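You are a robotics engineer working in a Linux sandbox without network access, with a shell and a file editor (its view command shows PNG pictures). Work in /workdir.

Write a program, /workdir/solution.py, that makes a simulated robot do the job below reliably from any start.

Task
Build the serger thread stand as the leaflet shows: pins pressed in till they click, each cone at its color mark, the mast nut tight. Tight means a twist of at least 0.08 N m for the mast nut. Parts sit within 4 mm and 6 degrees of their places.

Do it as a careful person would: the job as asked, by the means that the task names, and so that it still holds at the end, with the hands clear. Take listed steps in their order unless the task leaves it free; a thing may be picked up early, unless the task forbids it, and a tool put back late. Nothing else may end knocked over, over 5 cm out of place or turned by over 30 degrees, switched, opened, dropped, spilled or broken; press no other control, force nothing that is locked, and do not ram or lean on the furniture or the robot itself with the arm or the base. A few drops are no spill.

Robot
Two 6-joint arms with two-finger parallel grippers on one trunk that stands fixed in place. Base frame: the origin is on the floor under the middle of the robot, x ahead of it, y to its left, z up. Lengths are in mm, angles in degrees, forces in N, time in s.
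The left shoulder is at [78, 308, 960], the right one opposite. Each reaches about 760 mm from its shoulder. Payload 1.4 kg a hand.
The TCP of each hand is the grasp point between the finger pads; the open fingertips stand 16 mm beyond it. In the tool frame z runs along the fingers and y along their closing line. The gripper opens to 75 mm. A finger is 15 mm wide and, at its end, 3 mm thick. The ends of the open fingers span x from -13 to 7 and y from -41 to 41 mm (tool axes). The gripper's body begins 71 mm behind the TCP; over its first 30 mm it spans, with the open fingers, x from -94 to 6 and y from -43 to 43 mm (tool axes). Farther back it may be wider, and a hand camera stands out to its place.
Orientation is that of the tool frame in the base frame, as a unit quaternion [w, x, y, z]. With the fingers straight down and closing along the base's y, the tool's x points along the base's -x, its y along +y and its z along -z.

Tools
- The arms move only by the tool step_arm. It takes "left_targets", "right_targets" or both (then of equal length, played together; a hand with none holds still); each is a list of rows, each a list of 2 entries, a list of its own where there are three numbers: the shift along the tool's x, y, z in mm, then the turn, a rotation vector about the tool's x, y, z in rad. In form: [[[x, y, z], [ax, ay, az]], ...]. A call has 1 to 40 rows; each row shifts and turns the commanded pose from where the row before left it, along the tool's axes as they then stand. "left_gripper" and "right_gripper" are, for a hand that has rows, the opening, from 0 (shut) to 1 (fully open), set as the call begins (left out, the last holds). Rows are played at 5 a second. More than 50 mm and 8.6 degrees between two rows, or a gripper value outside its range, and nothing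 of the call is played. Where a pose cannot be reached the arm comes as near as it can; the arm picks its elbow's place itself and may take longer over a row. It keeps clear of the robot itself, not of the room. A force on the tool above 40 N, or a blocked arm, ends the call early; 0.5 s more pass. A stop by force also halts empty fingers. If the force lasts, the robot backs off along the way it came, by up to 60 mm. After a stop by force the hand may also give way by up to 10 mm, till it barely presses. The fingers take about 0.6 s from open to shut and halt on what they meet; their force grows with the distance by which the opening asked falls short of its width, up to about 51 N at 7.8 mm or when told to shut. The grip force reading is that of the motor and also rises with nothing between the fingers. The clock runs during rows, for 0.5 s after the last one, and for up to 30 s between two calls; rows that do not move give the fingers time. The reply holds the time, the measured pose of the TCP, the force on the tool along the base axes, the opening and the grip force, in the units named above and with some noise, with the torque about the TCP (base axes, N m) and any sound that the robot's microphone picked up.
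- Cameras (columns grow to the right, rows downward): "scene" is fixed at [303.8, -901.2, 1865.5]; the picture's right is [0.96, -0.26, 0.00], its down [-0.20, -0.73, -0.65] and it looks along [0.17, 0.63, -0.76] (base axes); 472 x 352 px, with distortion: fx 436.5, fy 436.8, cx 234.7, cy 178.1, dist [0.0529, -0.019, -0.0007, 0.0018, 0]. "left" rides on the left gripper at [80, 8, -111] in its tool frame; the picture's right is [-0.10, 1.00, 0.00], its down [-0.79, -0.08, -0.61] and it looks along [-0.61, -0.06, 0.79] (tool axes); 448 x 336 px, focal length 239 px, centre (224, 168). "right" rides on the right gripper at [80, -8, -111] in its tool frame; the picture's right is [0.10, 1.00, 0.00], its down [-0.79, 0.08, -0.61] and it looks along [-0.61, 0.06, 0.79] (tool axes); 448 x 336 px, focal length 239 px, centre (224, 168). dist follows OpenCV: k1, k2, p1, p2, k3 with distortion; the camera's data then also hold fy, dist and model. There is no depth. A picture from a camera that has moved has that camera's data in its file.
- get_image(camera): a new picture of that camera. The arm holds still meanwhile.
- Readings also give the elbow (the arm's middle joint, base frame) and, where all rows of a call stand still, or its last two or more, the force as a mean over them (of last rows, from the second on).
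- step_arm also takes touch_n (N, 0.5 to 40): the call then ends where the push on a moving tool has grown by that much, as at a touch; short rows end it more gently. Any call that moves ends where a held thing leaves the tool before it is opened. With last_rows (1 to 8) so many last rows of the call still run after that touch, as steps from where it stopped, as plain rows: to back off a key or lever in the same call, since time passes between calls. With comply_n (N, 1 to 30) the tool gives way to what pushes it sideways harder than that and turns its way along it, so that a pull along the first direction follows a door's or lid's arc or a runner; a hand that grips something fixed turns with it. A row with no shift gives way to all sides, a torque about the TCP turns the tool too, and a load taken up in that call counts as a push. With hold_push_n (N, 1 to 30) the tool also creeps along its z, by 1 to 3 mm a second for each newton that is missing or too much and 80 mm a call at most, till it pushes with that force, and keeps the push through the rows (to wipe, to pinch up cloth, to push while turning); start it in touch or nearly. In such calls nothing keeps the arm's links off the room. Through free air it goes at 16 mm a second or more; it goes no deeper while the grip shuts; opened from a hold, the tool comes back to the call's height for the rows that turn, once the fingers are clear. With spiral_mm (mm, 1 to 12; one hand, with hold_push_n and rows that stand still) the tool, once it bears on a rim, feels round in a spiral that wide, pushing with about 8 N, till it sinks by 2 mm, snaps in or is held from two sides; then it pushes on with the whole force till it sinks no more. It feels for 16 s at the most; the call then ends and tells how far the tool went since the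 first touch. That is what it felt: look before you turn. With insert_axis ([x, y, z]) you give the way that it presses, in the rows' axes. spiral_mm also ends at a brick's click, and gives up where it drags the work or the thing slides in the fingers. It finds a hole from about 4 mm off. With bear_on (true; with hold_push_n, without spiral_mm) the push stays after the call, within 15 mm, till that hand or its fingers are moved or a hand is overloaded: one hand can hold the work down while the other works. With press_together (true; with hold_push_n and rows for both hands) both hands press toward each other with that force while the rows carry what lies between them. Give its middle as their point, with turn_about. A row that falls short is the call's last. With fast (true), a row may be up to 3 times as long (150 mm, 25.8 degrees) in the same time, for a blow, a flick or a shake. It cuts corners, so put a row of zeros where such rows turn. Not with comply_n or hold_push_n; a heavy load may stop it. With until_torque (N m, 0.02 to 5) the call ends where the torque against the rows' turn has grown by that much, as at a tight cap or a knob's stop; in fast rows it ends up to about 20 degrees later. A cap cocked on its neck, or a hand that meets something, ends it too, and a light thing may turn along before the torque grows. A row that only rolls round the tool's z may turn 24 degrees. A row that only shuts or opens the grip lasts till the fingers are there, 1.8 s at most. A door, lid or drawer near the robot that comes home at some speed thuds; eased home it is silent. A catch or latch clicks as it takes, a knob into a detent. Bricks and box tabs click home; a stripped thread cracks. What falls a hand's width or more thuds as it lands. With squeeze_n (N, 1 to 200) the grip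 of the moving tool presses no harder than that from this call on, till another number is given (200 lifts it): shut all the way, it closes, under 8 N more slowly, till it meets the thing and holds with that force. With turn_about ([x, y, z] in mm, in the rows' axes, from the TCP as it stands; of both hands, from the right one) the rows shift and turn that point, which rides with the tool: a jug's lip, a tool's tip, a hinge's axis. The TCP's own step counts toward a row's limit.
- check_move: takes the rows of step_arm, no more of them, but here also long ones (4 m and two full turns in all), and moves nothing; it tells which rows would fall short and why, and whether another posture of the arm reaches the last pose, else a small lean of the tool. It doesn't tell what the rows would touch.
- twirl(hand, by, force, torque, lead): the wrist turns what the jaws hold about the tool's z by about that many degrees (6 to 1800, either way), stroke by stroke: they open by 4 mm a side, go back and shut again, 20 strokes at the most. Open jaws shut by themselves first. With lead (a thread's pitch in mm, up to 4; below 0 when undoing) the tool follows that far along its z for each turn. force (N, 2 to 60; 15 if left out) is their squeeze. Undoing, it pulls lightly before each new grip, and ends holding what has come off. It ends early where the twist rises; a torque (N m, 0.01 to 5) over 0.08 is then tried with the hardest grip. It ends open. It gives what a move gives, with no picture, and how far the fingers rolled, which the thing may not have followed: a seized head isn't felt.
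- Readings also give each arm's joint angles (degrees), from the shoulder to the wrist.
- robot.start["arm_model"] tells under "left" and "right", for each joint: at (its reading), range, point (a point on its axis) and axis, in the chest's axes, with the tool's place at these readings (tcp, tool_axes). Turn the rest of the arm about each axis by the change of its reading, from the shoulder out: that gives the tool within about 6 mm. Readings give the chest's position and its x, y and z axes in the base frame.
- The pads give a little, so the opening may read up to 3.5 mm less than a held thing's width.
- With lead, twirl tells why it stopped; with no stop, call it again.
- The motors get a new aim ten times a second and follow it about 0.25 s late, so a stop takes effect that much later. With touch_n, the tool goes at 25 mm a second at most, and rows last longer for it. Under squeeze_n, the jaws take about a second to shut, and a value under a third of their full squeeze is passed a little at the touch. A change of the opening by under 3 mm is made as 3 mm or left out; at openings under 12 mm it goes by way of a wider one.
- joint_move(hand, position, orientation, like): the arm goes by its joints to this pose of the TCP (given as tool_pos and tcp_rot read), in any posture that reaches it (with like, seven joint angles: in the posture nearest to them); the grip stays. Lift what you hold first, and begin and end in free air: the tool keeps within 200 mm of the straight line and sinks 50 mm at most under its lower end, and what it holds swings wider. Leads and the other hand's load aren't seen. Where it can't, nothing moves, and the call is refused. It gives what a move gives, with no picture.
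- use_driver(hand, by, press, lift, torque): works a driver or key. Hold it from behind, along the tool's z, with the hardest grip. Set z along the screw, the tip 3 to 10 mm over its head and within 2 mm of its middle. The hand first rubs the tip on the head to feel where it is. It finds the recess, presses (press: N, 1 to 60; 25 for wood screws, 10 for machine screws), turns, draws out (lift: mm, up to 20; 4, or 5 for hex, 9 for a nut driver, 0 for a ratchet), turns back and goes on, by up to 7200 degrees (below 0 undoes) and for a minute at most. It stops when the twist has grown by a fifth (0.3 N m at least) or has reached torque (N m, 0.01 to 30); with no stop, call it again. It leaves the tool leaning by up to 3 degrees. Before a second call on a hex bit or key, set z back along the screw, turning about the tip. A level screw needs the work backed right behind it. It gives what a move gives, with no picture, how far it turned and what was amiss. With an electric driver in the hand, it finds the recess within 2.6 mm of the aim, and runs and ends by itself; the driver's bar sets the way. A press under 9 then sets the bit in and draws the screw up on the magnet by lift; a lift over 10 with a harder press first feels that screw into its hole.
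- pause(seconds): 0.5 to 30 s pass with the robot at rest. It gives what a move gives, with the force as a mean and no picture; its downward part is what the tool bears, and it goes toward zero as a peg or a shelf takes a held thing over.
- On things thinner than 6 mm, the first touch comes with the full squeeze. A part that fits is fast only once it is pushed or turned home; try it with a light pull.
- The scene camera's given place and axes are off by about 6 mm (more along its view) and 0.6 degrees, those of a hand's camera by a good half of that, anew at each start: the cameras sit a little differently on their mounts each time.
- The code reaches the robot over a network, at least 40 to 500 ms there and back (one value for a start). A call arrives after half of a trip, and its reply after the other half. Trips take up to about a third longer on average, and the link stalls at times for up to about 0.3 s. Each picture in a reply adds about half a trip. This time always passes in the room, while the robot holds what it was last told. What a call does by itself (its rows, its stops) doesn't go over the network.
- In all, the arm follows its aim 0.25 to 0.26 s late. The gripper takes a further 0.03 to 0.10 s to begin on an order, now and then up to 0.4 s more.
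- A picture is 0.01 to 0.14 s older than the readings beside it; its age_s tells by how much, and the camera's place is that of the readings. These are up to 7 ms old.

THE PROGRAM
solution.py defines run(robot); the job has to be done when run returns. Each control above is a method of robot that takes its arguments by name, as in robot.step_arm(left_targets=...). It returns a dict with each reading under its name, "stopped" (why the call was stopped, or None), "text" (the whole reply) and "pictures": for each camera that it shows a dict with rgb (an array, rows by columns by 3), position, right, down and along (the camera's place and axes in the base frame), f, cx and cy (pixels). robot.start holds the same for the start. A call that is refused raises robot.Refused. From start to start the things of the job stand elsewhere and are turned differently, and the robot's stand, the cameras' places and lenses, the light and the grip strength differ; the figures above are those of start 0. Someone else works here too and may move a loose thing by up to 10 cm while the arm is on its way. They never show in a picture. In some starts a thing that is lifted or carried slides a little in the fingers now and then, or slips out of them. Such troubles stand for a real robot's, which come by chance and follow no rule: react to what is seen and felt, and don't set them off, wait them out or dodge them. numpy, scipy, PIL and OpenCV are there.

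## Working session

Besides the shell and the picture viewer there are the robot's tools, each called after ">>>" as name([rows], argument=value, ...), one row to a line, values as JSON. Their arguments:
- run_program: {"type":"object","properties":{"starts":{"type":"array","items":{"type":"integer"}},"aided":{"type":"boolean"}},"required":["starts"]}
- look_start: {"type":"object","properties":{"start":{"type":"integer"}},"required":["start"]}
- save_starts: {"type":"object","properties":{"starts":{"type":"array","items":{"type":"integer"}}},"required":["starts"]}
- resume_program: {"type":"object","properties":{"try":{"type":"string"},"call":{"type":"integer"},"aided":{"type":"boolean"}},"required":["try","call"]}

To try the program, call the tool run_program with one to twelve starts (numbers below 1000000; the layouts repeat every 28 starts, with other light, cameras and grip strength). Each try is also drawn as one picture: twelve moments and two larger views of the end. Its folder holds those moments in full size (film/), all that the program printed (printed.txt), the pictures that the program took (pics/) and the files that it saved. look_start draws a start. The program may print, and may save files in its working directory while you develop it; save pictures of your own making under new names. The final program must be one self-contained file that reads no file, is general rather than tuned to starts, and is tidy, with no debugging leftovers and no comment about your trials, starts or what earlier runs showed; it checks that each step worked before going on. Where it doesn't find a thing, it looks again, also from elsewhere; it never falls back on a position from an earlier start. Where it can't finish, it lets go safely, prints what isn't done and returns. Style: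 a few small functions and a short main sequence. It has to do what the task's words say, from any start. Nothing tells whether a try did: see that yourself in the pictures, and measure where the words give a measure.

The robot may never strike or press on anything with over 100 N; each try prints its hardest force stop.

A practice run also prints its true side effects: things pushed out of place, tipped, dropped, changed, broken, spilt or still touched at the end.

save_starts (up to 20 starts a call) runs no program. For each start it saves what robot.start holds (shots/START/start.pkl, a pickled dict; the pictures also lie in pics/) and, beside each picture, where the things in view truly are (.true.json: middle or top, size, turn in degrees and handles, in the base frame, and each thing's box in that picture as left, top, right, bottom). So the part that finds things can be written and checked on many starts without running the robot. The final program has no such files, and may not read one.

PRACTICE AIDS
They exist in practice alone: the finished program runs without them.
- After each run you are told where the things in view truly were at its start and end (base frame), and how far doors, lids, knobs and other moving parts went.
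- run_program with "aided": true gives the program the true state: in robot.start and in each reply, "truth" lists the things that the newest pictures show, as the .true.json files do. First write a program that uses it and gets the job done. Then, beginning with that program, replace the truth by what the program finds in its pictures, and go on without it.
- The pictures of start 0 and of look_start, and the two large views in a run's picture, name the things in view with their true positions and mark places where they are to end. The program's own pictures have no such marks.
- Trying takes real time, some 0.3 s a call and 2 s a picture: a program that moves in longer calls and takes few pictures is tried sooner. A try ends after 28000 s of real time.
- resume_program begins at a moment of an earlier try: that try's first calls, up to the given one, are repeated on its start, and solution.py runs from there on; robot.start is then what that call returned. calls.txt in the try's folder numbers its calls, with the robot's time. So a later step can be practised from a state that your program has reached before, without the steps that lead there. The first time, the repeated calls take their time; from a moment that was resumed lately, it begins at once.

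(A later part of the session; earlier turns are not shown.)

```bash
cd /workdir && cat build.sh && wc -l src/*.py && cat src/a_geo.py src/b_shapes.py src/c_map.py
```

```text
#!/bin/bash
cd /workdir; cat src/[a-h]_*.py "$@" > solution.py; python -m py_compile solution.py
   94 src/a_geo.py
  132 src/b_shapes.py
  273 src/c_map.py
  240 src/d_arm.py
  149 src/e_plan.py
  339 src/f_do.py
  275 src/g_find.py
  107 src/h_main.py
   27 src/x_chk.py
   20 src/x_dbg.py
   43 src/x_exp.py
   70 src/x_log.py
   23 src/x_run.py
    8 src/x_short.py
   29 src/x_survey.py
 1829 total
"""Builds the serger thread stand with two arms, guided by the hand cameras."""
import contextlib
import functools
import itertools
from collections import namedtuple

import cv2
import numpy as np
from scipy.spatial import ConvexHull
from scipy.spatial.transform import Rotation

inv, norm = np.linalg.inv, np.linalg.norm


# ---------------------------------------------------------------- poses (4 x 4, mm)

def shift(x=0., y=0., z=0.):
    T = np.tile(np.eye(4), np.broadcast(x, y, z).shape + (1, 1))
    T[..., 0, 3], T[..., 1, 3], T[..., 2, 3] = x, y, z
    return T


def turn(axis, degrees):
    i, j = {'x': (1, 2), 'y': (2, 0), 'z': (0, 1)}[axis]
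    a = np.radians(degrees)
    T = shift(0 * a)
    T[..., i, i] = T[..., j, j] = np.cos(a)
    T[..., j, i], T[..., i, j] = np.sin(a), -np.sin(a)
    return T


def twist(v):
    """The pose for a shift and a rotation vector."""
    T = shift(*v[:3])
    T[:3, :3] = Rotation.from_rotvec(v[3:]).as_matrix()
    return T


def untwist(T):
    return np.r_[T[:3, 3], Rotation.from_matrix(T[:3, :3]).as_rotvec()]


def apply(T, points):
    return np.asarray(points, float) @ np.swapaxes(T[..., :3, :3], -1, -2) + T[..., None, :3, 3]


def unit(v):
    return v / (norm(v, axis=-1, keepdims=True) + 1e-12)


def grid(*axes):
    return np.array(list(itertools.product(*axes)), float)


# ---------------------------------------------------------------- arm kinematics

LIMITS = np.array([[-140, -88, -76, -88, -88, -118], [140, 118, 88, 88, 88, 118]])
DOWN = turn('y', 180)


def links(root, q):
    """Frames of the six joints and of the tool, for joint angles q (..., 6)."""
    steps = [('z', shift()), ('y', shift(20)), ('y', shift(z=264)), ('y', shift(245, 0, 60)),
             ('z', shift(74)), ('z', turn('y', 90))]
    frames = [root]
    for k, (axis, offset) in enumerate(steps):
        frames.append(frames[-1] @ offset @ turn(axis, q[..., k]))
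    return frames[1:] + [frames[-1] @ shift(44, 0, 166.3)]


def joint_axes(frames):
    """The places and directions of the joints' axes, each (..., 6, 3)."""
    return (np.stack([f[..., :3, 3] for f in frames[:6]], -2),
            np.stack([f[..., :3, k] for f, k in zip(frames, (2, 1, 1, 1, 2, 2))], -2))


def solve(root, T):
    """Joint angles for tool poses T, and how many degrees they have left to their limits."""
    T = inv(root) @ T @ shift(-44, 0, -166.3)
    swing = np.degrees(np.arctan2(T[..., 1, 3], T[..., 0, 3]))
    T = turn('z', -swing) @ T
    pitch, side = np.arctan2(-T[..., 2, 2], T[..., 0, 2]), np.arcsin(T[..., 1, 2].clip(-1, 1))
    x, z = T[..., 0, 3] - 20 - 74 * np.cos(pitch), T[..., 2, 3] + 74 * np.sin(pitch)
    fore, span = np.hypot(245, 60), np.hypot(x, z)
    bend = np.arccos(((span ** 2 - 264 ** 2 - fore ** 2) / (2 * 264 * fore)).clip(-1, 1))
    upper = np.degrees(np.arctan2(x, z) - np.arctan2(fore * np.sin(bend), 264 + fore * np.cos(bend)))
    elbow = np.degrees(bend - np.arctan2(245, 60))
    pitch, side = np.degrees(pitch), np.degrees(side)
    rest = turn('y', -90) @ turn('z', -side) @ turn('y', -pitch) @ T
    roll = np.degrees(np.arctan2(rest[..., 1, 0], rest[..., 0, 0]))
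    q = np.stack([swing, upper, elbow, pitch - upper - elbow, side, roll], -1)
    room = np.minimum(q - LIMITS[0], LIMITS[1] - q)
    room[..., 2] = np.minimum(LIMITS[1, 2] - elbow, (264 + fore - span) / 2)
    return q, room.min(-1)


# ---------------------------------------------------------------- shapes

class Solid:
    """A convex body: its face planes, and samples along its edges (place, step, two normals)."""

    def __init__(self, corners, step=3.):
        corners = np.asarray(corners, float)
        hull = ConvexHull(corners)
        self.corners = corners[hull.vertices]
        self.planes = hull.equations[np.unique(hull.equations.round(4), axis=0, return_index=True)[1]]
        edges = []
        for i, k in itertools.product(range(len(hull.neighbors)), range(3)):
            j = hull.neighbors[i, k]
            normals = hull.equations[[i, j], :3]
            if j > i and normals[0] @ normals[1] < .99999:
                a, b = corners[np.delete(hull.simplices[i], k)]
                n = round(norm(b - a) / step + .4)
                edges += [np.r_[a + (b - a) * (t + .5) / n, (b - a) / n, normals.ravel()] for t in range(n)]
        self.edges = np.array(edges)

    def distance(self, points):
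        return (points @ self.planes[:, :3].T + self.planes[:, 3]).max(-1)

    def hides(self, eye, points, margin):
        a = self.planes[:, :3] @ eye + self.planes[:, 3] - margin
        b = points @ self.planes[:, :3].T + self.planes[:, 3] - margin
        t = a / (a - b + 1e-12)
        enter, leave = np.where(a > 0, np.where(b > 0, 2, t), 0).max(1), np.where((a <= 0) & (b > 0), t, 1).min(1)
        return (enter < leave) & (a.max() > 0)


class Shape:
    """Solids that move as one."""
    pose = shift()

    def __init__(self, solids):
        self.solids = solids
        if solids:
            self.edges = np.vstack([s.edges for s in solids])
            corners = np.vstack([s.corners for s in solids])
            self.low, self.high = corners.min(0), corners.max(0)
            self.middle = (self.low + self.high) / 2

    def gaps(self, balls):
        """The least distance from each set of balls (..., n, 4) to this shape; 35 at most."""
        flat = balls.reshape(-1, 4)
        gaps, points = np.full(len(flat), 35.), apply(inv(self.pose), flat[:, :3])
        near = np.flatnonzero(np.maximum(self.low - points, points - self.high).max(1) < flat[:, 3] + 35)
        for solid in self.solids if len(near) else ():
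            gaps[near] = np.minimum(gaps[near], solid.distance(points[near]) - flat[near, 3])
        return gaps.reshape(balls.shape[:-1]).min(-1)

    def balls(self):
        points = np.vstack([self.edges[::len(self.edges) // 70, :3], self.middle])
        return np.c_[points, np.zeros(len(points))]


def box(xs, ys, zs, step=3.):
    return Solid(grid(xs, ys, zs), step)


def square(width, z0, z1, x=0., y=0.):
    return box((x - width / 2, x + width / 2), (y - width / 2, y + width / 2), (z0, z1), 2.)


def lathe(*profile, x=0., y=0., sides=24):
    a = np.arange(sides) * 2 * np.pi / sides
    return Solid([(x + r * np.cos(t), y + r * np.sin(t), z) for r, z in profile for t in a])


def bore(radius, z, x=0., y=0.):
    return lathe((radius, z - .1), (radius, z + .1), x=x, y=y, sides=16)


def fingers(opening):
    """The two fingers in the tool frame."""
    cuts = [(14.2, -6.3, 0, 2.7, 2.7), (-12, -28.7, .7, 7.5, 4), (-50.5, -63, 3.3, 23.4, 12), (-63, -63, 3.3, 23.4, 12)]
    return [Solid([(x, side * (opening / 2 + y), z) for z, rear, inner, front_y, rear_y in piece
                   for x, y in ((6, inner), (6, front_y), (rear, inner), (rear, rear_y))], 1.5)
            for side in (1, -1) for piece in (cuts[:2], cuts[1:])]


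def hand(opening):
    return fingers(opening) + [box((-94, 9), (-62, 62), (-100, -58), 50), box((-100, -12), (-32, 32), (-205, -100), 50),
                               box((-12, 106), (-24, 24), (-145, -130), 50), box((70, 106), (-28, 28), (-140, -102), 50)]


def hand_balls(opening, side):
    """Balls (x, y, z, radius) that fill the hand, in the tool frame."""
    balls = []
    for z in (13, 6, -2, -12, -24, -37, -50):
        rear, thick = np.interp(z, (-50, 14), (-63, -6)), np.interp(z, (-50, -12, 14), (20, 7, 2.8))
        for x in np.linspace(6 - thick / 2, rear + thick / 3, int(3 - z / 14)):
            balls += [(x, s * (opening / 2 + thick / 2), z, thick / 2 + .5) for s in (1, -1)]
    width = max(opening / 2 + 10, 30)
    balls += [(x, y, -74, 17) for x in (-5, -30, -55, -80) for y in np.linspace(-width, width, 4)]
    balls += [(-85, y, -107, 20) for y in (-15, 15)] + [(-44, 0, z, 36) for z in (-110, -140, -170)]
    return np.array(balls + [(86, 8 * side, -117, 31), (55, 5 * side, -125, 14), (25, 0, -125, 14), (0, 0, -125, 14)])


def carried(T, balls):
    return np.concatenate([apply(T, balls[:, :3]), np.broadcast_to(balls[:, 3:], T.shape[:-2] + (len(balls), 1))], -1)


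def clearance(balls, shapes):
    return np.min([shape.gaps(balls) for shape in shapes], axis=0)


# The kit. The board's frame has its origin on the middle of the mat; a part's lies on the middle of its foot.
HEIGHT, MAT, TABLE, DECK, ROW = 751, (175, 420), -11, 21.7, 45
HOLES, THREADS = (-56, 56, -138, 138), ('red', 'green', 'blue', 'yellow')
RACK = [(-70, 227 + 46 * k) for k in range(4)]
BLOCKS = {'mast': (-65, -240), 'extension': (-65, -300)}
SHAPES = {
    'mat': [box((-175, 173.7), (-420, 419), (-.1, 0), 8.)],
    'racks': [box((-86, -54), (211, 381), (0, 14))] + [square(29.2, 0, 17.6, *xy) for xy in BLOCKS.values()],
    'socket': [square(21.8, DECK, 43.6, ROW), square(11.85, 43.5, 43.7, ROW)],
    'base': [box((-5, 95), (-180, 180), (3, DECK))] + [bore(3.9, DECK, ROW, y) for y in HOLES]
    + [box((-5.1, 10), (y - 15.8, y + 15.8), (12.1, DECK + .1)) for y in HOLES],
    'pin': [lathe((3.7, 0), (3.7, 12), sides=16), lathe((5.73, 12), (5.73, 89.8), (3.9, 92), sides=16)],
    'holder': [lathe((29.2, 0), (29.2, 3.9)), lathe((20.4, 3.9), (17, 34)), bore(5.6, 34)],
    'cone': [lathe((26.1, 0), (25, 8)), lathe((25, 8), (27.5, 11), (20.3, 92.5), (13.4, 96.8)),
             lathe((13.2, 96.6), (12.3, 105)), bore(9.2, 105), bore(21.2, 0)],
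    'mast': [square(11.7, 0, 22), square(18.6, 22, 110), square(11.9, 109.9, 110.1)],
    'extension': [square(11.8, 0, 86.8), square(19.4, 86.8, 89.8), square(9.9, 89.8, 100.9),
                  lathe((3, 100.9), (3, 111.8), sides=12)],
    'bar': [box((-10.1, 10.1), (-152, 152), (0, 12)), square(10.1, -.1, 12.1)]
    + [bore(6.7, z, 0, y) for y in HOLES for z in (0, 12)],
    'nut': [lathe((13, 0), (13.2, 13.8), (11.5, 15.8)), bore(3.3, 0)],
}


# ---------------------------------------------------------------- where things are: one Kalman filter

FOCAL, CENTRE = 239.1, np.array([223.5, 167.5])
COLOURS = {  # lowest and highest log(red / green), log(blue / green) and log(green)
    'pink': ((.1, -.1, 3.9), (.38, .16, 6)), 'wood': ((0, -.6, 4.3), (.35, -.16, 6)),
    'white': ((-.1, -.15, 4.7), (.1, .1, 6)), 'dark': ((-.15, -.25, 0), (.15, .18, 4.85)),
    'red': ((.55, -.2, 0), (9, .3, 6)), 'green': ((-9, -9, 0), (-.15, -.12, 6)),
    'blue': ((-9, .22, 0), (0, 9, 6)), 'yellow': ((-.1, -9, 4), (.35, -.6, 6)),
    'grey': ((-.12, -.2, 3.8), (.12, .15, 5.2)), None: ((9, 9, 9), (9, 9, 9))}
PAINT = {'mat': 'pink', 'base': 'white', 'holder': 'white', 'bar': 'white', 'nut': 'dark', 'pin': 'dark',
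         'extension': 'dark', 'socket': 'dark', 'mast': 'grey'}


def adjoint(T):
    A = np.kron(np.eye(2), T[:3, :3])
    A[:3, 3:] = np.cross(T[:3, 3], T[:3, :3].T).T
    return A


def spread(mm, degrees):
    """A pose's covariance from standard deviations along and about its axes."""
    return np.diag(np.r_[np.ones(3) * mm, np.radians(np.ones(3) * degrees)] ** 2)


def pixels(points):
    return points[..., :2] / np.maximum(points[..., 2:], 1) * FOCAL + CENTRE


def sample(maps, layers, uv):
    u, v = np.moveaxis((uv + .5).astype(int).clip(0, (447, 335)), -1, 0)
    return maps[layers, v, u]


class Body(Shape):
    """Something with an estimated pose in its parent's frame (the board's, if it has none)."""

    def __init__(self, world, kind, local, doubt, parent=None):
        super().__init__(SHAPES.get(kind, []))
        self.world, self.kind, self.local, self.parent = world, kind, local, parent
        self.slot = world.enrol(self, doubt)
        self.known, self.steady, self.done, self.colour = True, False, False, PAINT.get(kind)
        self.seen, self.match, self.misses = 0, 0, []

    @property
    def pose(self):
        return self.local if self.parent is None else self.parent.pose @ self.local

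    @property
    def layer(self):
        return list(COLOURS).index(self.colour)

    def put(self, pose, doubt, parent=None):
        self.parent, self.known = parent, True
        self.local = pose if parent is None else inv(parent.pose) @ pose
        cov = self.world.cov
        cov[self.slot], cov[:, self.slot] = 0, 0
        cov[self.slot, self.slot] = doubt

    def loosen(self, doubt):
        self.world.cov[self.slot, self.slot] += doubt

    def frozen(self):
        copy = Shape(self.solids)
        copy.kind, copy.pose = self.kind, self.pose
        return copy

    def nudge(self, step):
        self.local = self.local @ twist(step)

    def effect(self):
        return np.eye(6)

    def sensitivity(self):
        """How the filter's variables move this body, as a twist in the board's frame."""
        G = np.zeros((6, len(self.world.cov))) if self.parent is None else self.parent.sensitivity()
        G[:, self.slot] += adjoint(self.pose) @ self.effect()
        return G


class Shot:
    """A hand camera's picture with its edges and colours. The grey gripper at its foot sets the white balance."""

    def __init__(self, rgb):
        self.rgb, self.pose = rgb, None
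        smooth = cv2.GaussianBlur(rgb.astype(np.float32), (0, 0), .7)
        self.gx, self.gy = cv2.Sobel(smooth, -1, 1, 0, scale=1 / 8), cv2.Sobel(smooth, -1, 0, 1, scale=1 / 8)
        self.ridges = np.array([self.ridge(np.cos(a), np.sin(a)) for a in np.arange(8) * np.pi / 8])
        red, green, blue = np.moveaxis(np.log(smooth + 8), 2, 0)
        tones = np.dstack([red - green, blue - green, green])
        tones[..., :2] -= .7 * np.median(tones[-40:, 150:300, :2], axis=(0, 1))
        self.colours = np.array([cv2.inRange(tones, *bounds) > 0 for bounds in COLOURS.values()], np.int8)

    def ridge(self, c, s):
        g = norm(self.gx * c + self.gy * s, axis=2) - norm(self.gy * c - self.gx * s, axis=2)
        return cv2.GaussianBlur(cv2.dilate(((g - 2) / 14).clip(0, 1).astype(np.float32), np.ones((2, 2))), (0, 0), 1)

    def support(self, uv, normals, layers, reach):
        """How strongly the picture shows edges near these pixels, with the colours of these layers on their inner side."""
        way = np.round(np.arctan2(normals[:, 1], normals[:, 0]) * 8 / np.pi).astype(int) % 8
        step = normals * (2 + reach * (np.arange(len(way)) % 3))[:, None]
        contrast = sample(self.colours, layers, uv - step) - sample(self.colours, layers, uv + step)
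        return sample(self.ridges, way, uv) + min(.3 + .1 * reach, 1) * contrast

    def offsets(self, uv, normals, reach):
        """The distance along each normal to the likeliest edge, and that edge's weight."""
        steps = np.arange(-reach - .5, reach + .6, .5)
        at = (uv[:, None] + steps[:, None] * normals[:, None]).astype(np.float32)
        gx, gy = (cv2.remap(g, at, None, cv2.INTER_LINEAR) for g in (self.gx, self.gy))
        c, s = normals.T[:, :, None, None]
        across, along = norm(gx * c + gy * s, axis=2), norm(gy * c - gx * s, axis=2)
        mid = across[:, 1:-1]
        peaks = (mid >= across[:, :-2]) & (mid > across[:, 2:]) & (mid > 1.5 * along[:, 1:-1]) & (mid > 3.5)
        score = peaks * np.sqrt(mid) * np.exp(-.5 * (steps[1:-1] / (.6 * reach)) ** 2)
        i, j = np.arange(len(uv)), score.argmax(1)
        before, top, after = across[i, j], across[i, j + 1], across[i, j + 2]
        return (steps[j + 1] + .25 * (before - after) / np.minimum(before - 2 * top + after, -1e-6),
                (score[i, j] > 0) * np.minimum(top / 14, 1))


def outline(body, T):
    """A body's edge samples that show from a camera (T: body to camera): points, image normals, weights."""
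    eye, edges = inv(T)[:3, 3], body.edges
    rays = unit(eye - edges[:, :3])
    a, b = (rays * edges[:, 6:9]).sum(1), (rays * edges[:, 9:]).sum(1)
    crease = ((edges[:, 6:9] * edges[:, 9:]).sum(1) < .85) & (body.kind != 'fingers')
    seen = apply(T, edges[:, :3])
    edges = edges[((a * b < 0) | crease & (a > 0)) & (seen[:, 2] > 25) & (abs(pixels(seen) - CENTRE) < CENTRE - 4).all(1)]
    for solid in body.solids:
        edges = edges[~solid.hides(eye, edges[:, :3], -.25)]
    uv, along, inward = (pixels(apply(T, edges[:, :3] + d)) for d in (0, edges[:, 3:6], .01 * (body.middle - edges[:, :3])))
    normals = unit((along - uv)[:, ::-1] * (1, -1))
    normals[(normals * (inward - uv)).sum(1) > 0] *= -1
    return edges[:, :3], normals, np.minimum(norm(along - uv, axis=1) / 2.5, 1)


def jacobian(T, points, normals):
    """How a twist of a body moves its points along their image normals."""
    seen = apply(T, points)
    z = seen[:, 2:]
    g = FOCAL / z * np.c_[normals, -(normals * seen[:, :2]).sum(1, keepdims=True) / z] @ T[:3, :3]
    return np.c_[g, np.cross(points, g)]


def covered(eye, points, bodies):
    """Which points these bodies hide from the eye."""
    hidden = np.zeros(len(points), bool)
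    for body in bodies:
        if body.kind not in ('mat', 'ground', 'leaflet') and len(points):
            back = inv(body.pose)
            origin, ends = apply(back, [eye])[0], apply(back, points)
            with np.errstate(all='ignore'):
                a, b = (body.low - 4 - origin) / (ends - origin), (body.high + 4 - origin) / (ends - origin)
            near = np.flatnonzero(np.minimum(a, b).max(1).clip(0) < np.maximum(a, b).min(1).clip(None, 1))
            for solid in body.solids if len(near) else ():
                hidden[near] |= solid.hides(origin, ends[near], 2 if body.kind == 'hand' else -.25)
    return hidden


class World:
    """All bodies and the joint covariance of their poses."""

    def __init__(self):
        self.bodies, self.cov, self.random = [], np.zeros((0, 0)), np.random.default_rng(0)

    def enrol(self, body, doubt):
        n = len(self.cov)
        self.bodies.append(body)
        self.cov = np.pad(self.cov, (0, len(doubt)))
        self.cov[n:, n:] = doubt
        return slice(n, len(self.cov))

    def nudge(self, step):
        for body in self.bodies:
            if step[body.slot].any():
                body.nudge(step[body.slot])

    def present(self):
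        return [b for b in self.bodies if b.known and b.solids]

    def visible(self, camera, body, others=None):
        """The samples of a body's outline that no other body hides from a camera at this pose."""
        points, normals, weights = outline(body, inv(camera) @ body.pose)
        if body.kind == 'fingers':
            keep = (points[:, 2] > -58) & (points[:, 0] > -42)
        else:
            keep = ~covered(camera[:3, 3], apply(body.pose, points), [b for b in others or self.present() if b is not body])
        return points[keep], normals[keep], weights[keep], np.full(keep.sum(), body.layer)

    def climb(self, doubt, sights, count=1500):
        """The twist that fits outlines best to pictures, by ever closer draws from this doubt, and its score.
        Each sight is a shot, the pose for its camera and the samples that show in it."""
        root, best, size = np.linalg.cholesky(doubt), np.zeros((1, 6)), 1.3
        blur = max(norm(jacobian(*sight[1:4]) @ root, axis=1).mean() for sight in sights)
        while True:
            draws = np.vstack([best, best[self.random.integers(len(best), size=count)] + size * self.random.normal(size=(count, 6))])
            twists, score = draws @ root.T, 0
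            for shot, T, *samples in sights:
                some = self.random.permutation(len(samples[0]))[:200 // len(sights) + 20]
                points, normals, weights, layers = (a[some] for a in samples)
                moved = points + twists[:, None, :3] + np.cross(twists[:, None, 3:], points)
                support = shot.support(pixels(apply(T, moved)), normals, layers, .4 * size * blur)
                score += support @ weights / weights.sum() * samples[2].sum() / sum(s[4].sum() for s in sights)
            order = np.argsort(.004 * (draws ** 2).sum(1) - score)[:12]
            best, size = draws[order], size * .55
            if size * blur < .3:
                return root @ best[0], score[order[0]]

    def seek(self, shot, camera, bodies):
        """The step of the filter's variables that brings these bodies, as one, near their edges in the picture."""
        first, samples = bodies[0], [self.visible(camera.pose, b) for b in bodies]
        points = np.vstack([apply(inv(first.pose) @ b.pose, s[0]) for b, s in zip(bodies, samples)])
        normals, weights, layers = (np.concatenate([s[k] for s in samples]) for k in (1, 2, 3))
        if weights.sum() < 8:
            return np.zeros(len(self.cov))
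        G = adjoint(inv(first.pose)) @ (first.sensitivity() - camera.sensitivity())
        doubt = G @ self.cov @ G.T + spread(.05, .01)
        best = self.climb(doubt, [(shot, inv(camera.pose) @ first.pose, points, normals, weights, layers)])[0]
        return self.cov @ G.T @ np.linalg.solve(doubt, best)

    def fit(self, shot, camera, bodies, total, reaches):
        """Draws the bodies' outlines onto the picture's edges; total is the step from the prior so far.
        Each outline as a whole may be a little off, or swollen by blur."""
        size, slack = len(self.cov), np.diag([.15] * 3 + [.0004] * 3 + [.8]) ** 2
        for reach in reaches:
            rows, eye = [], camera.sensitivity()
            for body in bodies:
                points, normals, weights, _ = self.visible(camera.pose, body)
                body.seen, body.match = weights.sum(), 0
                if body.seen > 4:
                    T = inv(camera.pose) @ body.pose
                    G = np.vstack([adjoint(inv(body.pose)) @ (body.sensitivity() - eye), np.zeros(size)])
                    J = np.c_[jacobian(T, points, normals), np.ones(len(points))]
                    rows.append((body, G, J, weights, *shot.offsets(pixels(apply(T, points)), normals, reach)))
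            step, H = np.zeros(size), np.zeros((size, size))
            for _ in range(3):
                H, g = np.zeros((size, size)), np.zeros(size)
                for body, G, J, weights, offsets, strength in rows:
                    miss = offsets - J @ (G @ step)
                    JW = J.T * (2 * weights * strength / (1 + (miss / (.3 * reach)) ** 2) ** 2)
                    damp = G.T @ inv(np.eye(7) + JW @ J @ slack)
                    H, g = H + damp @ JW @ J @ G, g + damp @ JW @ offsets
                    body.match = weights @ ((abs(miss) < .9) & (strength > 0)) / weights.sum()
                step = np.linalg.solve(np.eye(size) + self.cov @ H, self.cov @ g - total)
            self.nudge(step)
            total += step
        return H

    def update(self, shot, camera, anchors, loose, proof=-10, doubt=0):
        """Takes in a picture: first the camera by the bodies that stay put, then the loose ones.
        Returns whether enough of their edges fit to make the proof; if not, nothing changes."""
        saved = [(thing, dict(vars(thing))) for thing in (self, *self.bodies)]
        self.cov = prior = self.cov + doubt
        total = self.seek(shot, camera, anchors)
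        self.nudge(total)
        H = self.fit(shot, camera, anchors, total, (4, 3, 2))
        self.cov = np.linalg.solve(np.eye(len(H)) + prior @ H, prior)
        for body in loose:
            step = self.seek(shot, camera, [body])
            self.nudge(step)
            total += step
        self.cov = prior
        H = self.fit(shot, camera, anchors + loose, total, (3, 2, 2, 1.5))
        witnesses = anchors + [b for b in loose if b.parent is None and b.match > .45]
        if sum(b.seen * (b.match - .45) for b in witnesses) < proof:
            for thing, state in saved:
                vars(thing).update(state)
            return False
        self.cov = np.linalg.solve(np.eye(len(H)) + prior @ H, prior)
        self.cov = (self.cov + self.cov.T) / 2
        shot.pose, shot.hands = camera.pose, [arm.frozen() for arm in self.arms]
        return True
```

```bash
cd /workdir && cat src/d_arm.py src/e_plan.py
```

```text
# ---------------------------------------------------------------- arms

LAG = np.array([.17, .4, .35, .3, .22, .18])  # degrees by which friction holds each joint back
GIVE = np.degrees(1 / np.array([80, 80, 80, 10, 10, 10])) + .07  # degrees by which a joint yields to 1 N m
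TRIM = 4.2  # the most degrees that are added to a joint's command to bring it to its place
ERRORS = np.r_[[3] * 3, [.03] * 3, [1] * 5, [.15] * 5, .15, .08, .06, .08, .1, .1, .1]  # the sizes in error_model
FOREARM = np.array([(0, 0, 0, 42.), (40, 0, 0, 40), (-60, 0, 0, 36), (-120, 0, 0, 36)])


class Trouble(Exception):
    """A step did not work."""


def between(a, b, mm=40., degrees=7.):
    """Poses along the straight way from a to b, without a."""
    v = untwist(inv(a) @ b)
    n = int(max(norm(v[:3]) / mm, np.degrees(norm(v[3:])) / degrees)) + 1
    return [a @ twist(v * k / n) for k in range(1, n + 1)]


def as_rows(poses):
    steps = [untwist(inv(a) @ b) for a, b in zip(poses, poses[1:])]
    return [[step[:3].tolist(), step[3:].tolist()] for step in steps]


class Arm(Body):
    """An arm and its tool. The filter learns how the true tool differs from the readings."""

    def __init__(self, world, robot, trunk, name):
        self.robot, self.name, self.side = robot, name, 1 if name == 'left' else -1
        self.root = shift(60, 300 * self.side, 960)
        super().__init__(world, 'hand', shift(), np.diag(ERRORS ** 2), trunk)
        self.error, self.located = 0 * ERRORS, False
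        self.q, self.way, self.load, self.span, self.opening = None, np.zeros(6), None, 0, None
        along, right = unit(np.array([-80, -8. * self.side, 104])), unit(np.array([-8. * self.side, 80, 0]))
        mount = shift(80, 8 * self.side, -111)
        mount[:3, :3] = np.c_[right, np.cross(along, right), along]
        self.camera = Body(world, 'camera', mount, adjoint(inv(mount)) @ spread((3.5, 2.5, 4), .06)
                           @ adjoint(inv(mount)).T + spread(0, .2), self)
        self.read(robot.start)
        self.aim, self.last, self.trim, self.lead = None, self.q, np.zeros(6), np.zeros(6)

    def read(self, reply):
        w, x, y, z = reply[self.name + '_tcp_rot']
        self.reading = twist(np.r_[reply[self.name + '_tool_pos'], Rotation.from_quat([x, y, z, w]).as_rotvec()])
        self.force, self.joints = np.array(reply[self.name + '_contact_force']), reply[self.name + '_joint angles']
        self.torque, q = reply[self.name + '_wrist_torque'], solve(self.root, self.reading)[0]
        if self.q is not None:
            self.way = (self.way + (q - self.q) / .2).clip(-1, 1)
            keep, cov = np.ones(len(self.world.cov)), self.world.cov
            last = np.arange(self.slot.stop - 6, self.slot.stop)
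            keep[last] = np.exp(-norm(q - self.q) / 3)
            cov *= np.outer(keep, keep)
            cov[last, last] += (1 - keep[last] ** 2) * ERRORS[-6:] ** 2
            self.error *= keep[self.slot]
        self.q, self.features = q, self.error_model(q, self.way)
        self.nudge(0)
        opening = reply[self.name + '_opening']
        if self.opening is None or abs(opening - self.opening) > .5:
            self.opening = opening
            Shape.__init__(self, hand(opening))

    def error_model(self, q, way):
        """The tool's twist for each error: its seat, joint offsets, sag, the first joint's play, jitter."""
        *frames, tool = links(self.root, q)
        places, axes = joint_axes(frames)
        J = np.radians(np.c_[np.cross(axes, tool[:3, 3] - places) @ tool[:3, :3], axes @ tool[:3, :3]].T)
        masses = [((places[1] + places[2]) / 2, 1, 1), ((places[2] + places[3]) / 2, 1, 2), (places[3], .4, 2),
                  (places[4], .4, 3), ((places[5] + tool[:3, 3]) / 2, .7, 5)]
        loads = [sum(m * np.cross(c - places[i], (0, 0, -.0098)) @ axes[i] for c, m, j in masses if j >= i) for i in range(6)]
        return np.c_[np.eye(6), J[:, :5], (J * loads)[:, :5], J[:, 0] * way[0], J]

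    def levers(self, q, point):
        """The joint torques (N m) with which the arm pushes a point of the board down with 1 N."""
        places, axes = joint_axes(links(self.parent.pose @ self.root, q))
        return (axes * np.cross(point - places, (0, 0, -.001))).sum(-1)

    def effect(self):
        return self.features

    def nudge(self, step):
        self.error = self.error + step
        self.local = self.reading @ twist(self.features @ self.error)

    def rough(self, T):
        """Joint angles and their room for tool poses on the board, with the error as it is now."""
        return solve(self.root, inv(self.parent.pose) @ T @ inv(self.local) @ self.reading)

    def angles(self, T, way=np.zeros(6)):
        """The joint readings at which the true tool is at T."""
        q = self.rough(T)[0]
        return solve(self.root, inv(self.parent.pose) @ T @ inv(twist(self.error_model(q, way) @ self.error)))[0]

    def call(self, tool, **arguments):
        try:
            reply = getattr(self.robot, tool)(**arguments)
        except self.robot.Refused as refusal:
            self.aim = None
            raise Trouble('the %s arm refused: %s' % (self.name, refusal))
        for arm in self.world.arms:
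            arm.read(reply)
        return reply

    def step(self, rows, **options):
        """Plays rows. After a stop, or a row that falls short, the commanded pose is no longer known."""
        reply = self.call('step_arm', **{self.name + '_targets': rows}, **options)
        if reply['stopped'] or self.has_dropped():
            self.aim = None
            raise Trouble('the %s arm was stopped: %s' % (self.name, reply['stopped'] or 'its hand is empty'))
        if 'short' in reply['text'] or 'commanded pose' in reply['text']:
            self.aim = None
        return reply['text']

    def has_dropped(self):
        return self.load and self.opening < self.span / 2

    def sync(self):
        """Makes the commanded pose known."""
        if self.aim is None:
            aim = self.reading
            x, y, z, w = Rotation.from_matrix(aim[:3, :3]).as_quat()
            self.call('joint_move', hand=self.name, position=aim[:3, 3].tolist(), orientation=[w, x, y, z], like=self.joints)
            self.aim = aim

    def play(self, qs, **options):
        """Commands these joint angles one after the other; returns the replies' text."""
        self.sync()
        poses = [self.aim]
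        for q in qs:
            poses += between(poses[-1], links(self.root, q)[-1])
        rows, self.aim = as_rows(poses), poses[-1]
        return ' '.join(self.step(rows[k:k + 40], **options) for k in range(0, len(rows), 40))

    def follow(self, poses, force=0., point=(0, 0, 0), **options):
        """Takes the tool through these poses, pushing a point down with this force and easing off at the end. The
        joints are soft and stick, so each is led by its friction and by what it will yield."""
        qs, commands = [self.angles(T, self.lead) for T in poses], []
        qs += qs[-1:] * (4 if force else 0)
        for q, push in zip(qs, np.interp(range(len(qs)), (-1, 3, len(qs) - 5, len(qs) - 2), (0, force, force, 0))):
            self.lead, self.last = (self.lead + (q - self.last) / .15).clip(-1, 1), q
            commands.append(q + self.trim + LAG * self.lead + GIVE * push * self.levers(q, np.array(point)))
        return self.play(commands, **options)

    def line(self, T, mm=12.):
        self.last = self.q
        self.follow(between(self.pose, T, mm))

    def settle(self, T, within=1.):
        for _ in range(3):
            if norm((T - self.pose)[:3, 3]) < within:
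                break
            self.sync()
            miss = self.angles(T, self.way) - self.q
            way = np.where(abs(miss) > .06, np.sign(miss), self.way)
            self.play([solve(self.root, self.aim)[0] + miss + .7 * LAG * (way - self.way)])

    def approach(self, T, point, within=.9):
        """Brings a point of the tool down to its place. Each joint comes from the same side every time, so that its
        friction repeats and the error that is left can be trimmed away."""
        down = self.angles(T) - self.angles(shift(z=7) @ T)
        self.lead = np.where(down > -.1, 1., -1.)
        self.last, run = self.angles(T, self.lead), self.lead * np.maximum(abs(down), .5)
        for _ in range(3):
            self.play(self.last + self.trim + np.outer((-1, -1, 1, 1, 1), self.lead * LAG) - np.outer((1, 1, .6, .25, 0), run))
            self.trim = (self.trim + .55 * (self.last - self.q)).clip(-TRIM, TRIM)
            if norm((apply(T, [point]) - apply(self.pose, [point]))[0] * (1, 1, .3)) < within:
                break

    def grip(self, opening, squeeze=200):
        self.step(as_rows([shift()] * 4), squeeze_n=squeeze, **{self.name + '_gripper': min(float(opening) / 75, 1)})

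    def outline(self, q, opening):
        """Balls around the hand, the forearm and the load for joint angles q (..., 6), and the tool's poses."""
        frames = links(self.parent.pose @ self.root, q)
        tool = frames[6] @ inv(self.reading) @ self.local
        return np.concatenate([carried(tool, hand_balls(opening, self.side)), carried(frames[3], FOREARM)], -2), tool

    def obstacles(self, *ignored):
        return [b for b in self.world.present() if b is not self and b.parent is not self and b not in ignored]

    def free(self, a, b, ends, margin):
        """Whether the joints can go straight from a to b with this margin, or near a route's ends with theirs."""
        balls, tool = self.outline(np.vstack([ends, np.linspace(a, b, int(abs(b - a).max() / 2.5) + 2)]), self.opening)
        if self.load:
            balls = np.concatenate([balls, carried(tool @ self.load.local, self.load.balls())], -2)
        away = norm(tool[:, None, :3, 3] - tool[:2, :3, 3], axis=2)
        return all((gaps > (gaps[:2] + .15 * away).min(1).clip(None, margin) - .5).all()
                   for gaps in (body.gaps(balls) for body in self.obstacles()))

    def routes(self, goal):
        """Lists of joint angles that lead to the goal without touching anything: straight, or by ever wider ways."""
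        random, ends, reached = self.world.random, np.array([self.q, goal]), ([self.q], [goal])
        if self.free(*ends, ends, 30):
            yield ends
        for attempt in range(300):
            size, margin = 40 + attempt % 100 * 2, 30 - attempt / 20
            lifts = shift(*(random.normal(size=(3, 2)) * size * .4 + [[-.3 * size], [0], [size]]))
            vias = solve(self.root, lifts @ links(self.root, ends)[-1])[0] + random.normal(size=(2, 6)) * size * .08
            for k, via in enumerate(vias.clip(LIMITS[0] + (6, 6, 21, 6, 6, 6), LIMITS[1] - 7)):
                if self.free(ends[k], via, ends, margin):
                    reached[k].append(via)
                    for other in reached[1 - k][-6:]:
                        if self.free(via, other, ends, margin):
                            yield [self.q, other, via, goal] if k else [self.q, via, other, goal]
                            break

    def travel(self, T):
        """Goes to a pose, resting at each corner, by a route that the robot itself finds in reach."""
        self.sync()
        for stops in itertools.islice(self.routes(self.angles(T)), 6):
            legs = [np.linspace(a, b, int(abs(b - a).max() / 4.5) + 2) for a, b in zip(stops, stops[1:])]
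            qs = np.vstack([leg[np.r_[1:len(leg), -1, -1]] for leg in legs])[:-2]
            qs[-1] += LAG * (stops[-1] - stops[-2]).clip(-1, 1)
            samples = links(self.root, qs[::-1 - len(qs) // 40][::-1])[-1]
            if 'short' not in self.robot.check_move(**{self.name + '_targets': as_rows([self.aim, *samples])})['text']:
                return self.play(qs)
        raise Trouble('no free way for the %s arm' % self.name)

    def park(self):
        T = self.parent.pose @ shift(290, 450 * self.side, 1000) @ turn('y', -15) @ DOWN
        if norm((T - self.pose)[:3, 3]) > 30:
            self.travel(T)

    def snap(self):
        return Shot(self.robot.get_image(camera=self.name)['pictures'][self.name]['rgb'])

    def take_in(self, shot, loose=()):
        """Fits a picture to the map. The first time, or if it does not fit, the arm's error is sought afresh."""
        world, loose = self.world, list(loose)
        anchors = [b for b in world.fixed + world.parts if b.known and b not in loose]
        doubt = np.zeros_like(world.cov)
        doubt[self.slot, self.slot] = np.diag(ERRORS ** 2) * self.located
        tries = [(-10, 0)] * self.located + [(60, doubt)] * 2
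        self.located |= any(world.update(shot, self.camera, anchors, loose, *terms) for terms in tries)

    @property
    def other(self):
        return self.world.arms[self.side > 0]


# ---------------------------------------------------------------- grasps and plans

# For each kind: the turn about its axis that leaves it the same, and where to grip it (place, width, cost).
GRIPS = {
    'pin': (15, [(shift(z=74), 11.4, 0), (shift(z=50), 11.4, .1), (shift(z=26), 11.4, .15)]),
    'holder': (15, [(shift(z=23.5), 38.5, 0)]),
    'cone': (15, [(shift(z=72), 46, 0), (shift(z=38), 52, .1), (shift(z=16), 55, .2), (shift(z=7), 55, .25)]
             + [(shift(23.3, 0, 6) @ turn('z', way), 11, .3) for way in (90, -90)]),
    'mast': (90, [(shift(z=z), 18.6, cost) for z, cost in ((97, .03), (80, 0), (45, .1))]),
    'extension': (90, [(shift(z=82), 19.4, 0), (shift(z=40), 11.8, .1), (shift(z=15), 11.8, .15)]),
    'bar': (180, [(shift(0, y, 6) @ way, width, abs(y) / 600 + (width < 20) / 8) for y in (-97, -32, 32, 97)
                  for way, width in ((turn('z', 90), 20.2), (turn('x', 90), 12), (turn('x', -90), 12))]),
    'nut': (15, [(shift(z=10), 27, 0)]),
}
HOLLOW = lathe((21.2, -20), (21.2, 0), (17, 34))  # the inside of a cone's foot, which takes a finger
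SPARE = 22  # by how much the fingers open wider than a part
Grasp = namedtuple('Grasp', 'arm tool width')
Plan = namedtuple('Plan', 'score first second meeting')


def spins(kind):
    return turn('z', np.arange(0, 360, GRIPS[kind][0]))


@functools.lru_cache(None)
def grasps(kind):
    """All tool poses in a part's frame (spin, variant), and each variant's width and cost."""
    table, part = [], Shape(SHAPES[kind])
    for (place, width, cost), back in itertools.product(GRIPS[kind][1], (0, 6, 11)):
        tools = place @ turn('y', np.arange(0, 360, 6)) @ shift(z=-back)
        balls = carried(tools, np.vstack([hand_balls(width + 2, 0), (70, 0, -98, 40)]))
        free = (part.gaps(balls[..., None, :]) > 0) | (HOLLOW.distance(balls[..., :3]) < -balls[..., 3]) & (kind == 'cone')
        table += [(tool, width, cost + back / 80) for tool in tools[free.all(-1)]]
    tools, widths, costs = map(np.array, zip(*table))
    return spins(kind)[:, None] @ tools, widths, costs


def rate(arm, tools, widths, rise, part, force=0):
    """How well an arm can work at these tool poses, come to them, rise and press: up to 1; below 0 it can't."""
    q, room = arm.rough(np.array([tools, tools @ shift(z=-45), shift(z=rise) @ tools]))
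    room, score = room.min(0), np.full(tools.shape[:-2], -1.)
    obstacles = [b for b in arm.obstacles(part, arm.other) if b.kind != 'leaflet']
    for width in np.unique(widths):
        some = (room > 2) & (widths == width)
        if some.any():
            gap = clearance(arm.outline(q[:, some], min(width + SPARE, 75))[0], obstacles).min(0)
            score[some] = np.where(gap > 1, np.minimum(room[some] / 12, 1) * np.minimum(.5 + gap / 14, 1), -1)
    across = (-arm.side * apply(inv(arm.parent.pose), tools[..., None, :3, 3])[..., 0, 1]).clip(0)
    ease = 1 - .0015 * abs(q[0, ..., 4:]).sum(-1) - across / 2000 - .15 * (1 + tools[..., 2, 2])
    if force:
        ease *= np.minimum(strength(arm, q[0], tools[..., None, :3, 3]) / force, 1) ** 2
    return np.where(score > 0, score * ease, -1)


def strength(arm, q, point):
    """The downward force that the wrist can keep up without being taken for blocked."""
    torques = arm.levers(q, point)
    spare = np.where(torques > 0, LIMITS[1] - q, q - LIMITS[0]) / GIVE
    return (np.minimum(spare, 3.7) / (abs(torques) + 1e-6))[..., 3:].min(-1)


def ratings(part, pose, rise, force=0):
    """For both arms: the score of every grasp of the part at this pose. Those like one that has failed count less."""
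    tools, widths, costs = grasps(part.kind)
    tools, merit = pose @ tools, 1 - costs
    for miss in part.misses:
        merit = merit * np.where((abs(tools - miss) < (.35, .35, .35, 35)).all((-1, -2)), .6, 1)
    return [rate(arm, tools, widths, rise, part, force) * merit for arm in part.world.arms]


def plan_direct(part, here, there):
    tools, widths, _ = grasps(part.kind)
    for arm, a, b in zip(part.world.arms, here, there):
        scores = a.clip(0) * b.max(0).clip(0)
        spin, k = np.unravel_index(scores.argmax(), scores.shape)
        yield Plan(np.sqrt(scores.max()), Grasp(arm, tools[spin, k], widths[k]), None, None)


def meeting(first, second, part):
    """A pose in the air at which both hands reach their grasps of the part, and how well they do."""
    world = part.world
    poses = shift(*world.random.uniform((280, -100, 930), (480, 100, 1100), (1200, 3)).T)
    poses[:, :3, :3] = Rotation.from_quat(world.random.normal(size=(1200, 4))).as_matrix()
    poses = world.trunk.pose @ poses @ shift(*-part.middle)
    reached = [g.arm.rough(np.array([poses @ g.tool, poses @ g.tool @ shift(z=-60)])) for g in (first, second)]
    score = np.min([room.min(0) for _, room in reached], axis=0).clip(None, 25) / 25 - poses[:, 2, 3] / 2000
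    for k in np.argsort(-score)[:8]:
        balls = np.vstack([g.arm.outline(q[0, k], 75)[0] for g, (q, _) in zip((first, second), reached)])
        if clearance(np.vstack([balls, carried(poses[k], part.balls())]), first.arm.obstacles(part, second.arm)) > 19:
            return score[k], poses[k]
    return -1, None


def plan_handover(part, here, there):
    tools, widths, _ = grasps(part.kind)
    random, openings = part.world.random, np.linspace(widths.min(), min(widths.max() + SPARE, 75), 3)
    swept = Shape([solid for opening in openings for solid in hand(opening)])
    for giver, a, b in zip(part.world.arms, here, there[::-1]):
        if min(a.max(), b.max()) <= 0:
            continue
        i, j = (random.choice(np.flatnonzero(s.max(0) > 0), 2500) for s in (a, b))
        firsts, seconds = tools[a.argmax(0)[i], i], tools[random.integers(len(tools), size=2500), j]
        apart = shift(z=np.array([[0], [0], [45]])) @ inv(firsts) @ seconds @ shift(z=np.array([[0], [-45], [0]]))
        gap = swept.gaps(carried(apart, np.vstack([hand_balls(w, -giver.side) for w in openings]))).min(0)
        scores = np.sqrt(a.max(0)[i] * b.max(0)[j]) * np.minimum(.3 + gap / 15, 1) * (gap > 1)
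        for k in np.argsort(-scores)[:30]:
            if scores[k] > 0:
                first, second = Grasp(giver, firsts[k], widths[i[k]]), Grasp(giver.other, seconds[k], widths[j[k]])
                ease, pose = meeting(first, second, part)
                yield Plan(.7 * scores[k] * min(ease + .3, 1), first, second, pose)


def plan(part, here, there, enough=.45):
    """The best way to take a part from one place to another, with one hand or from hand to hand."""
    best = max(plan_direct(part, here, there), key=lambda p: p.score)
    if best.score < enough:
        best = max([best, *plan_handover(part, here, there)], key=lambda p: p.score)
    return best


def rests(part, lying=False):
    """Free places on the mat, between the arms, where a part can be put down."""
    world, lying = part.world, lying or part.kind in ('pin', 'mast', 'extension')
    middle = world.trunk.pose[:2, 3] + (400, 0)
    spots = grid(np.arange(-140, 141, 10), np.arange(-380, 381, 20))
    poses = shift(*spots.T) @ turn('z', 90 * (lying and part.kind != 'bar')) @ postures(part.kind)[lying][0][0]
    gaps = clearance(carried(poses, part.balls() + (0, 0, 0, 20)), things(part))
    costs = np.where(gaps > -5, norm(spots - middle, axis=1) - 5 * gaps, np.inf)
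    for _ in range(6):
        k = costs.argmin()
        if costs[k] < np.inf:
            yield poses[k]
        costs[norm(spots - spots[k], axis=1) < 70] = np.inf


def plan_relay(part, here, there):
    """The best place to put a part down on its way, and the plan to get it there."""
    options = [(0, None, None)]
    for rest in rests(part):
        middle = ratings(part, rest, 30)
        second = plan(part, middle, there)
        if second.score > options[-1][0]:
            first = plan(part, here, middle)
            options = sorted(options + [(min(first.score, second.score), first, rest)], key=lambda o: o[0])
        if options[-1][0] > .5:
            break
    return options[-1]
```

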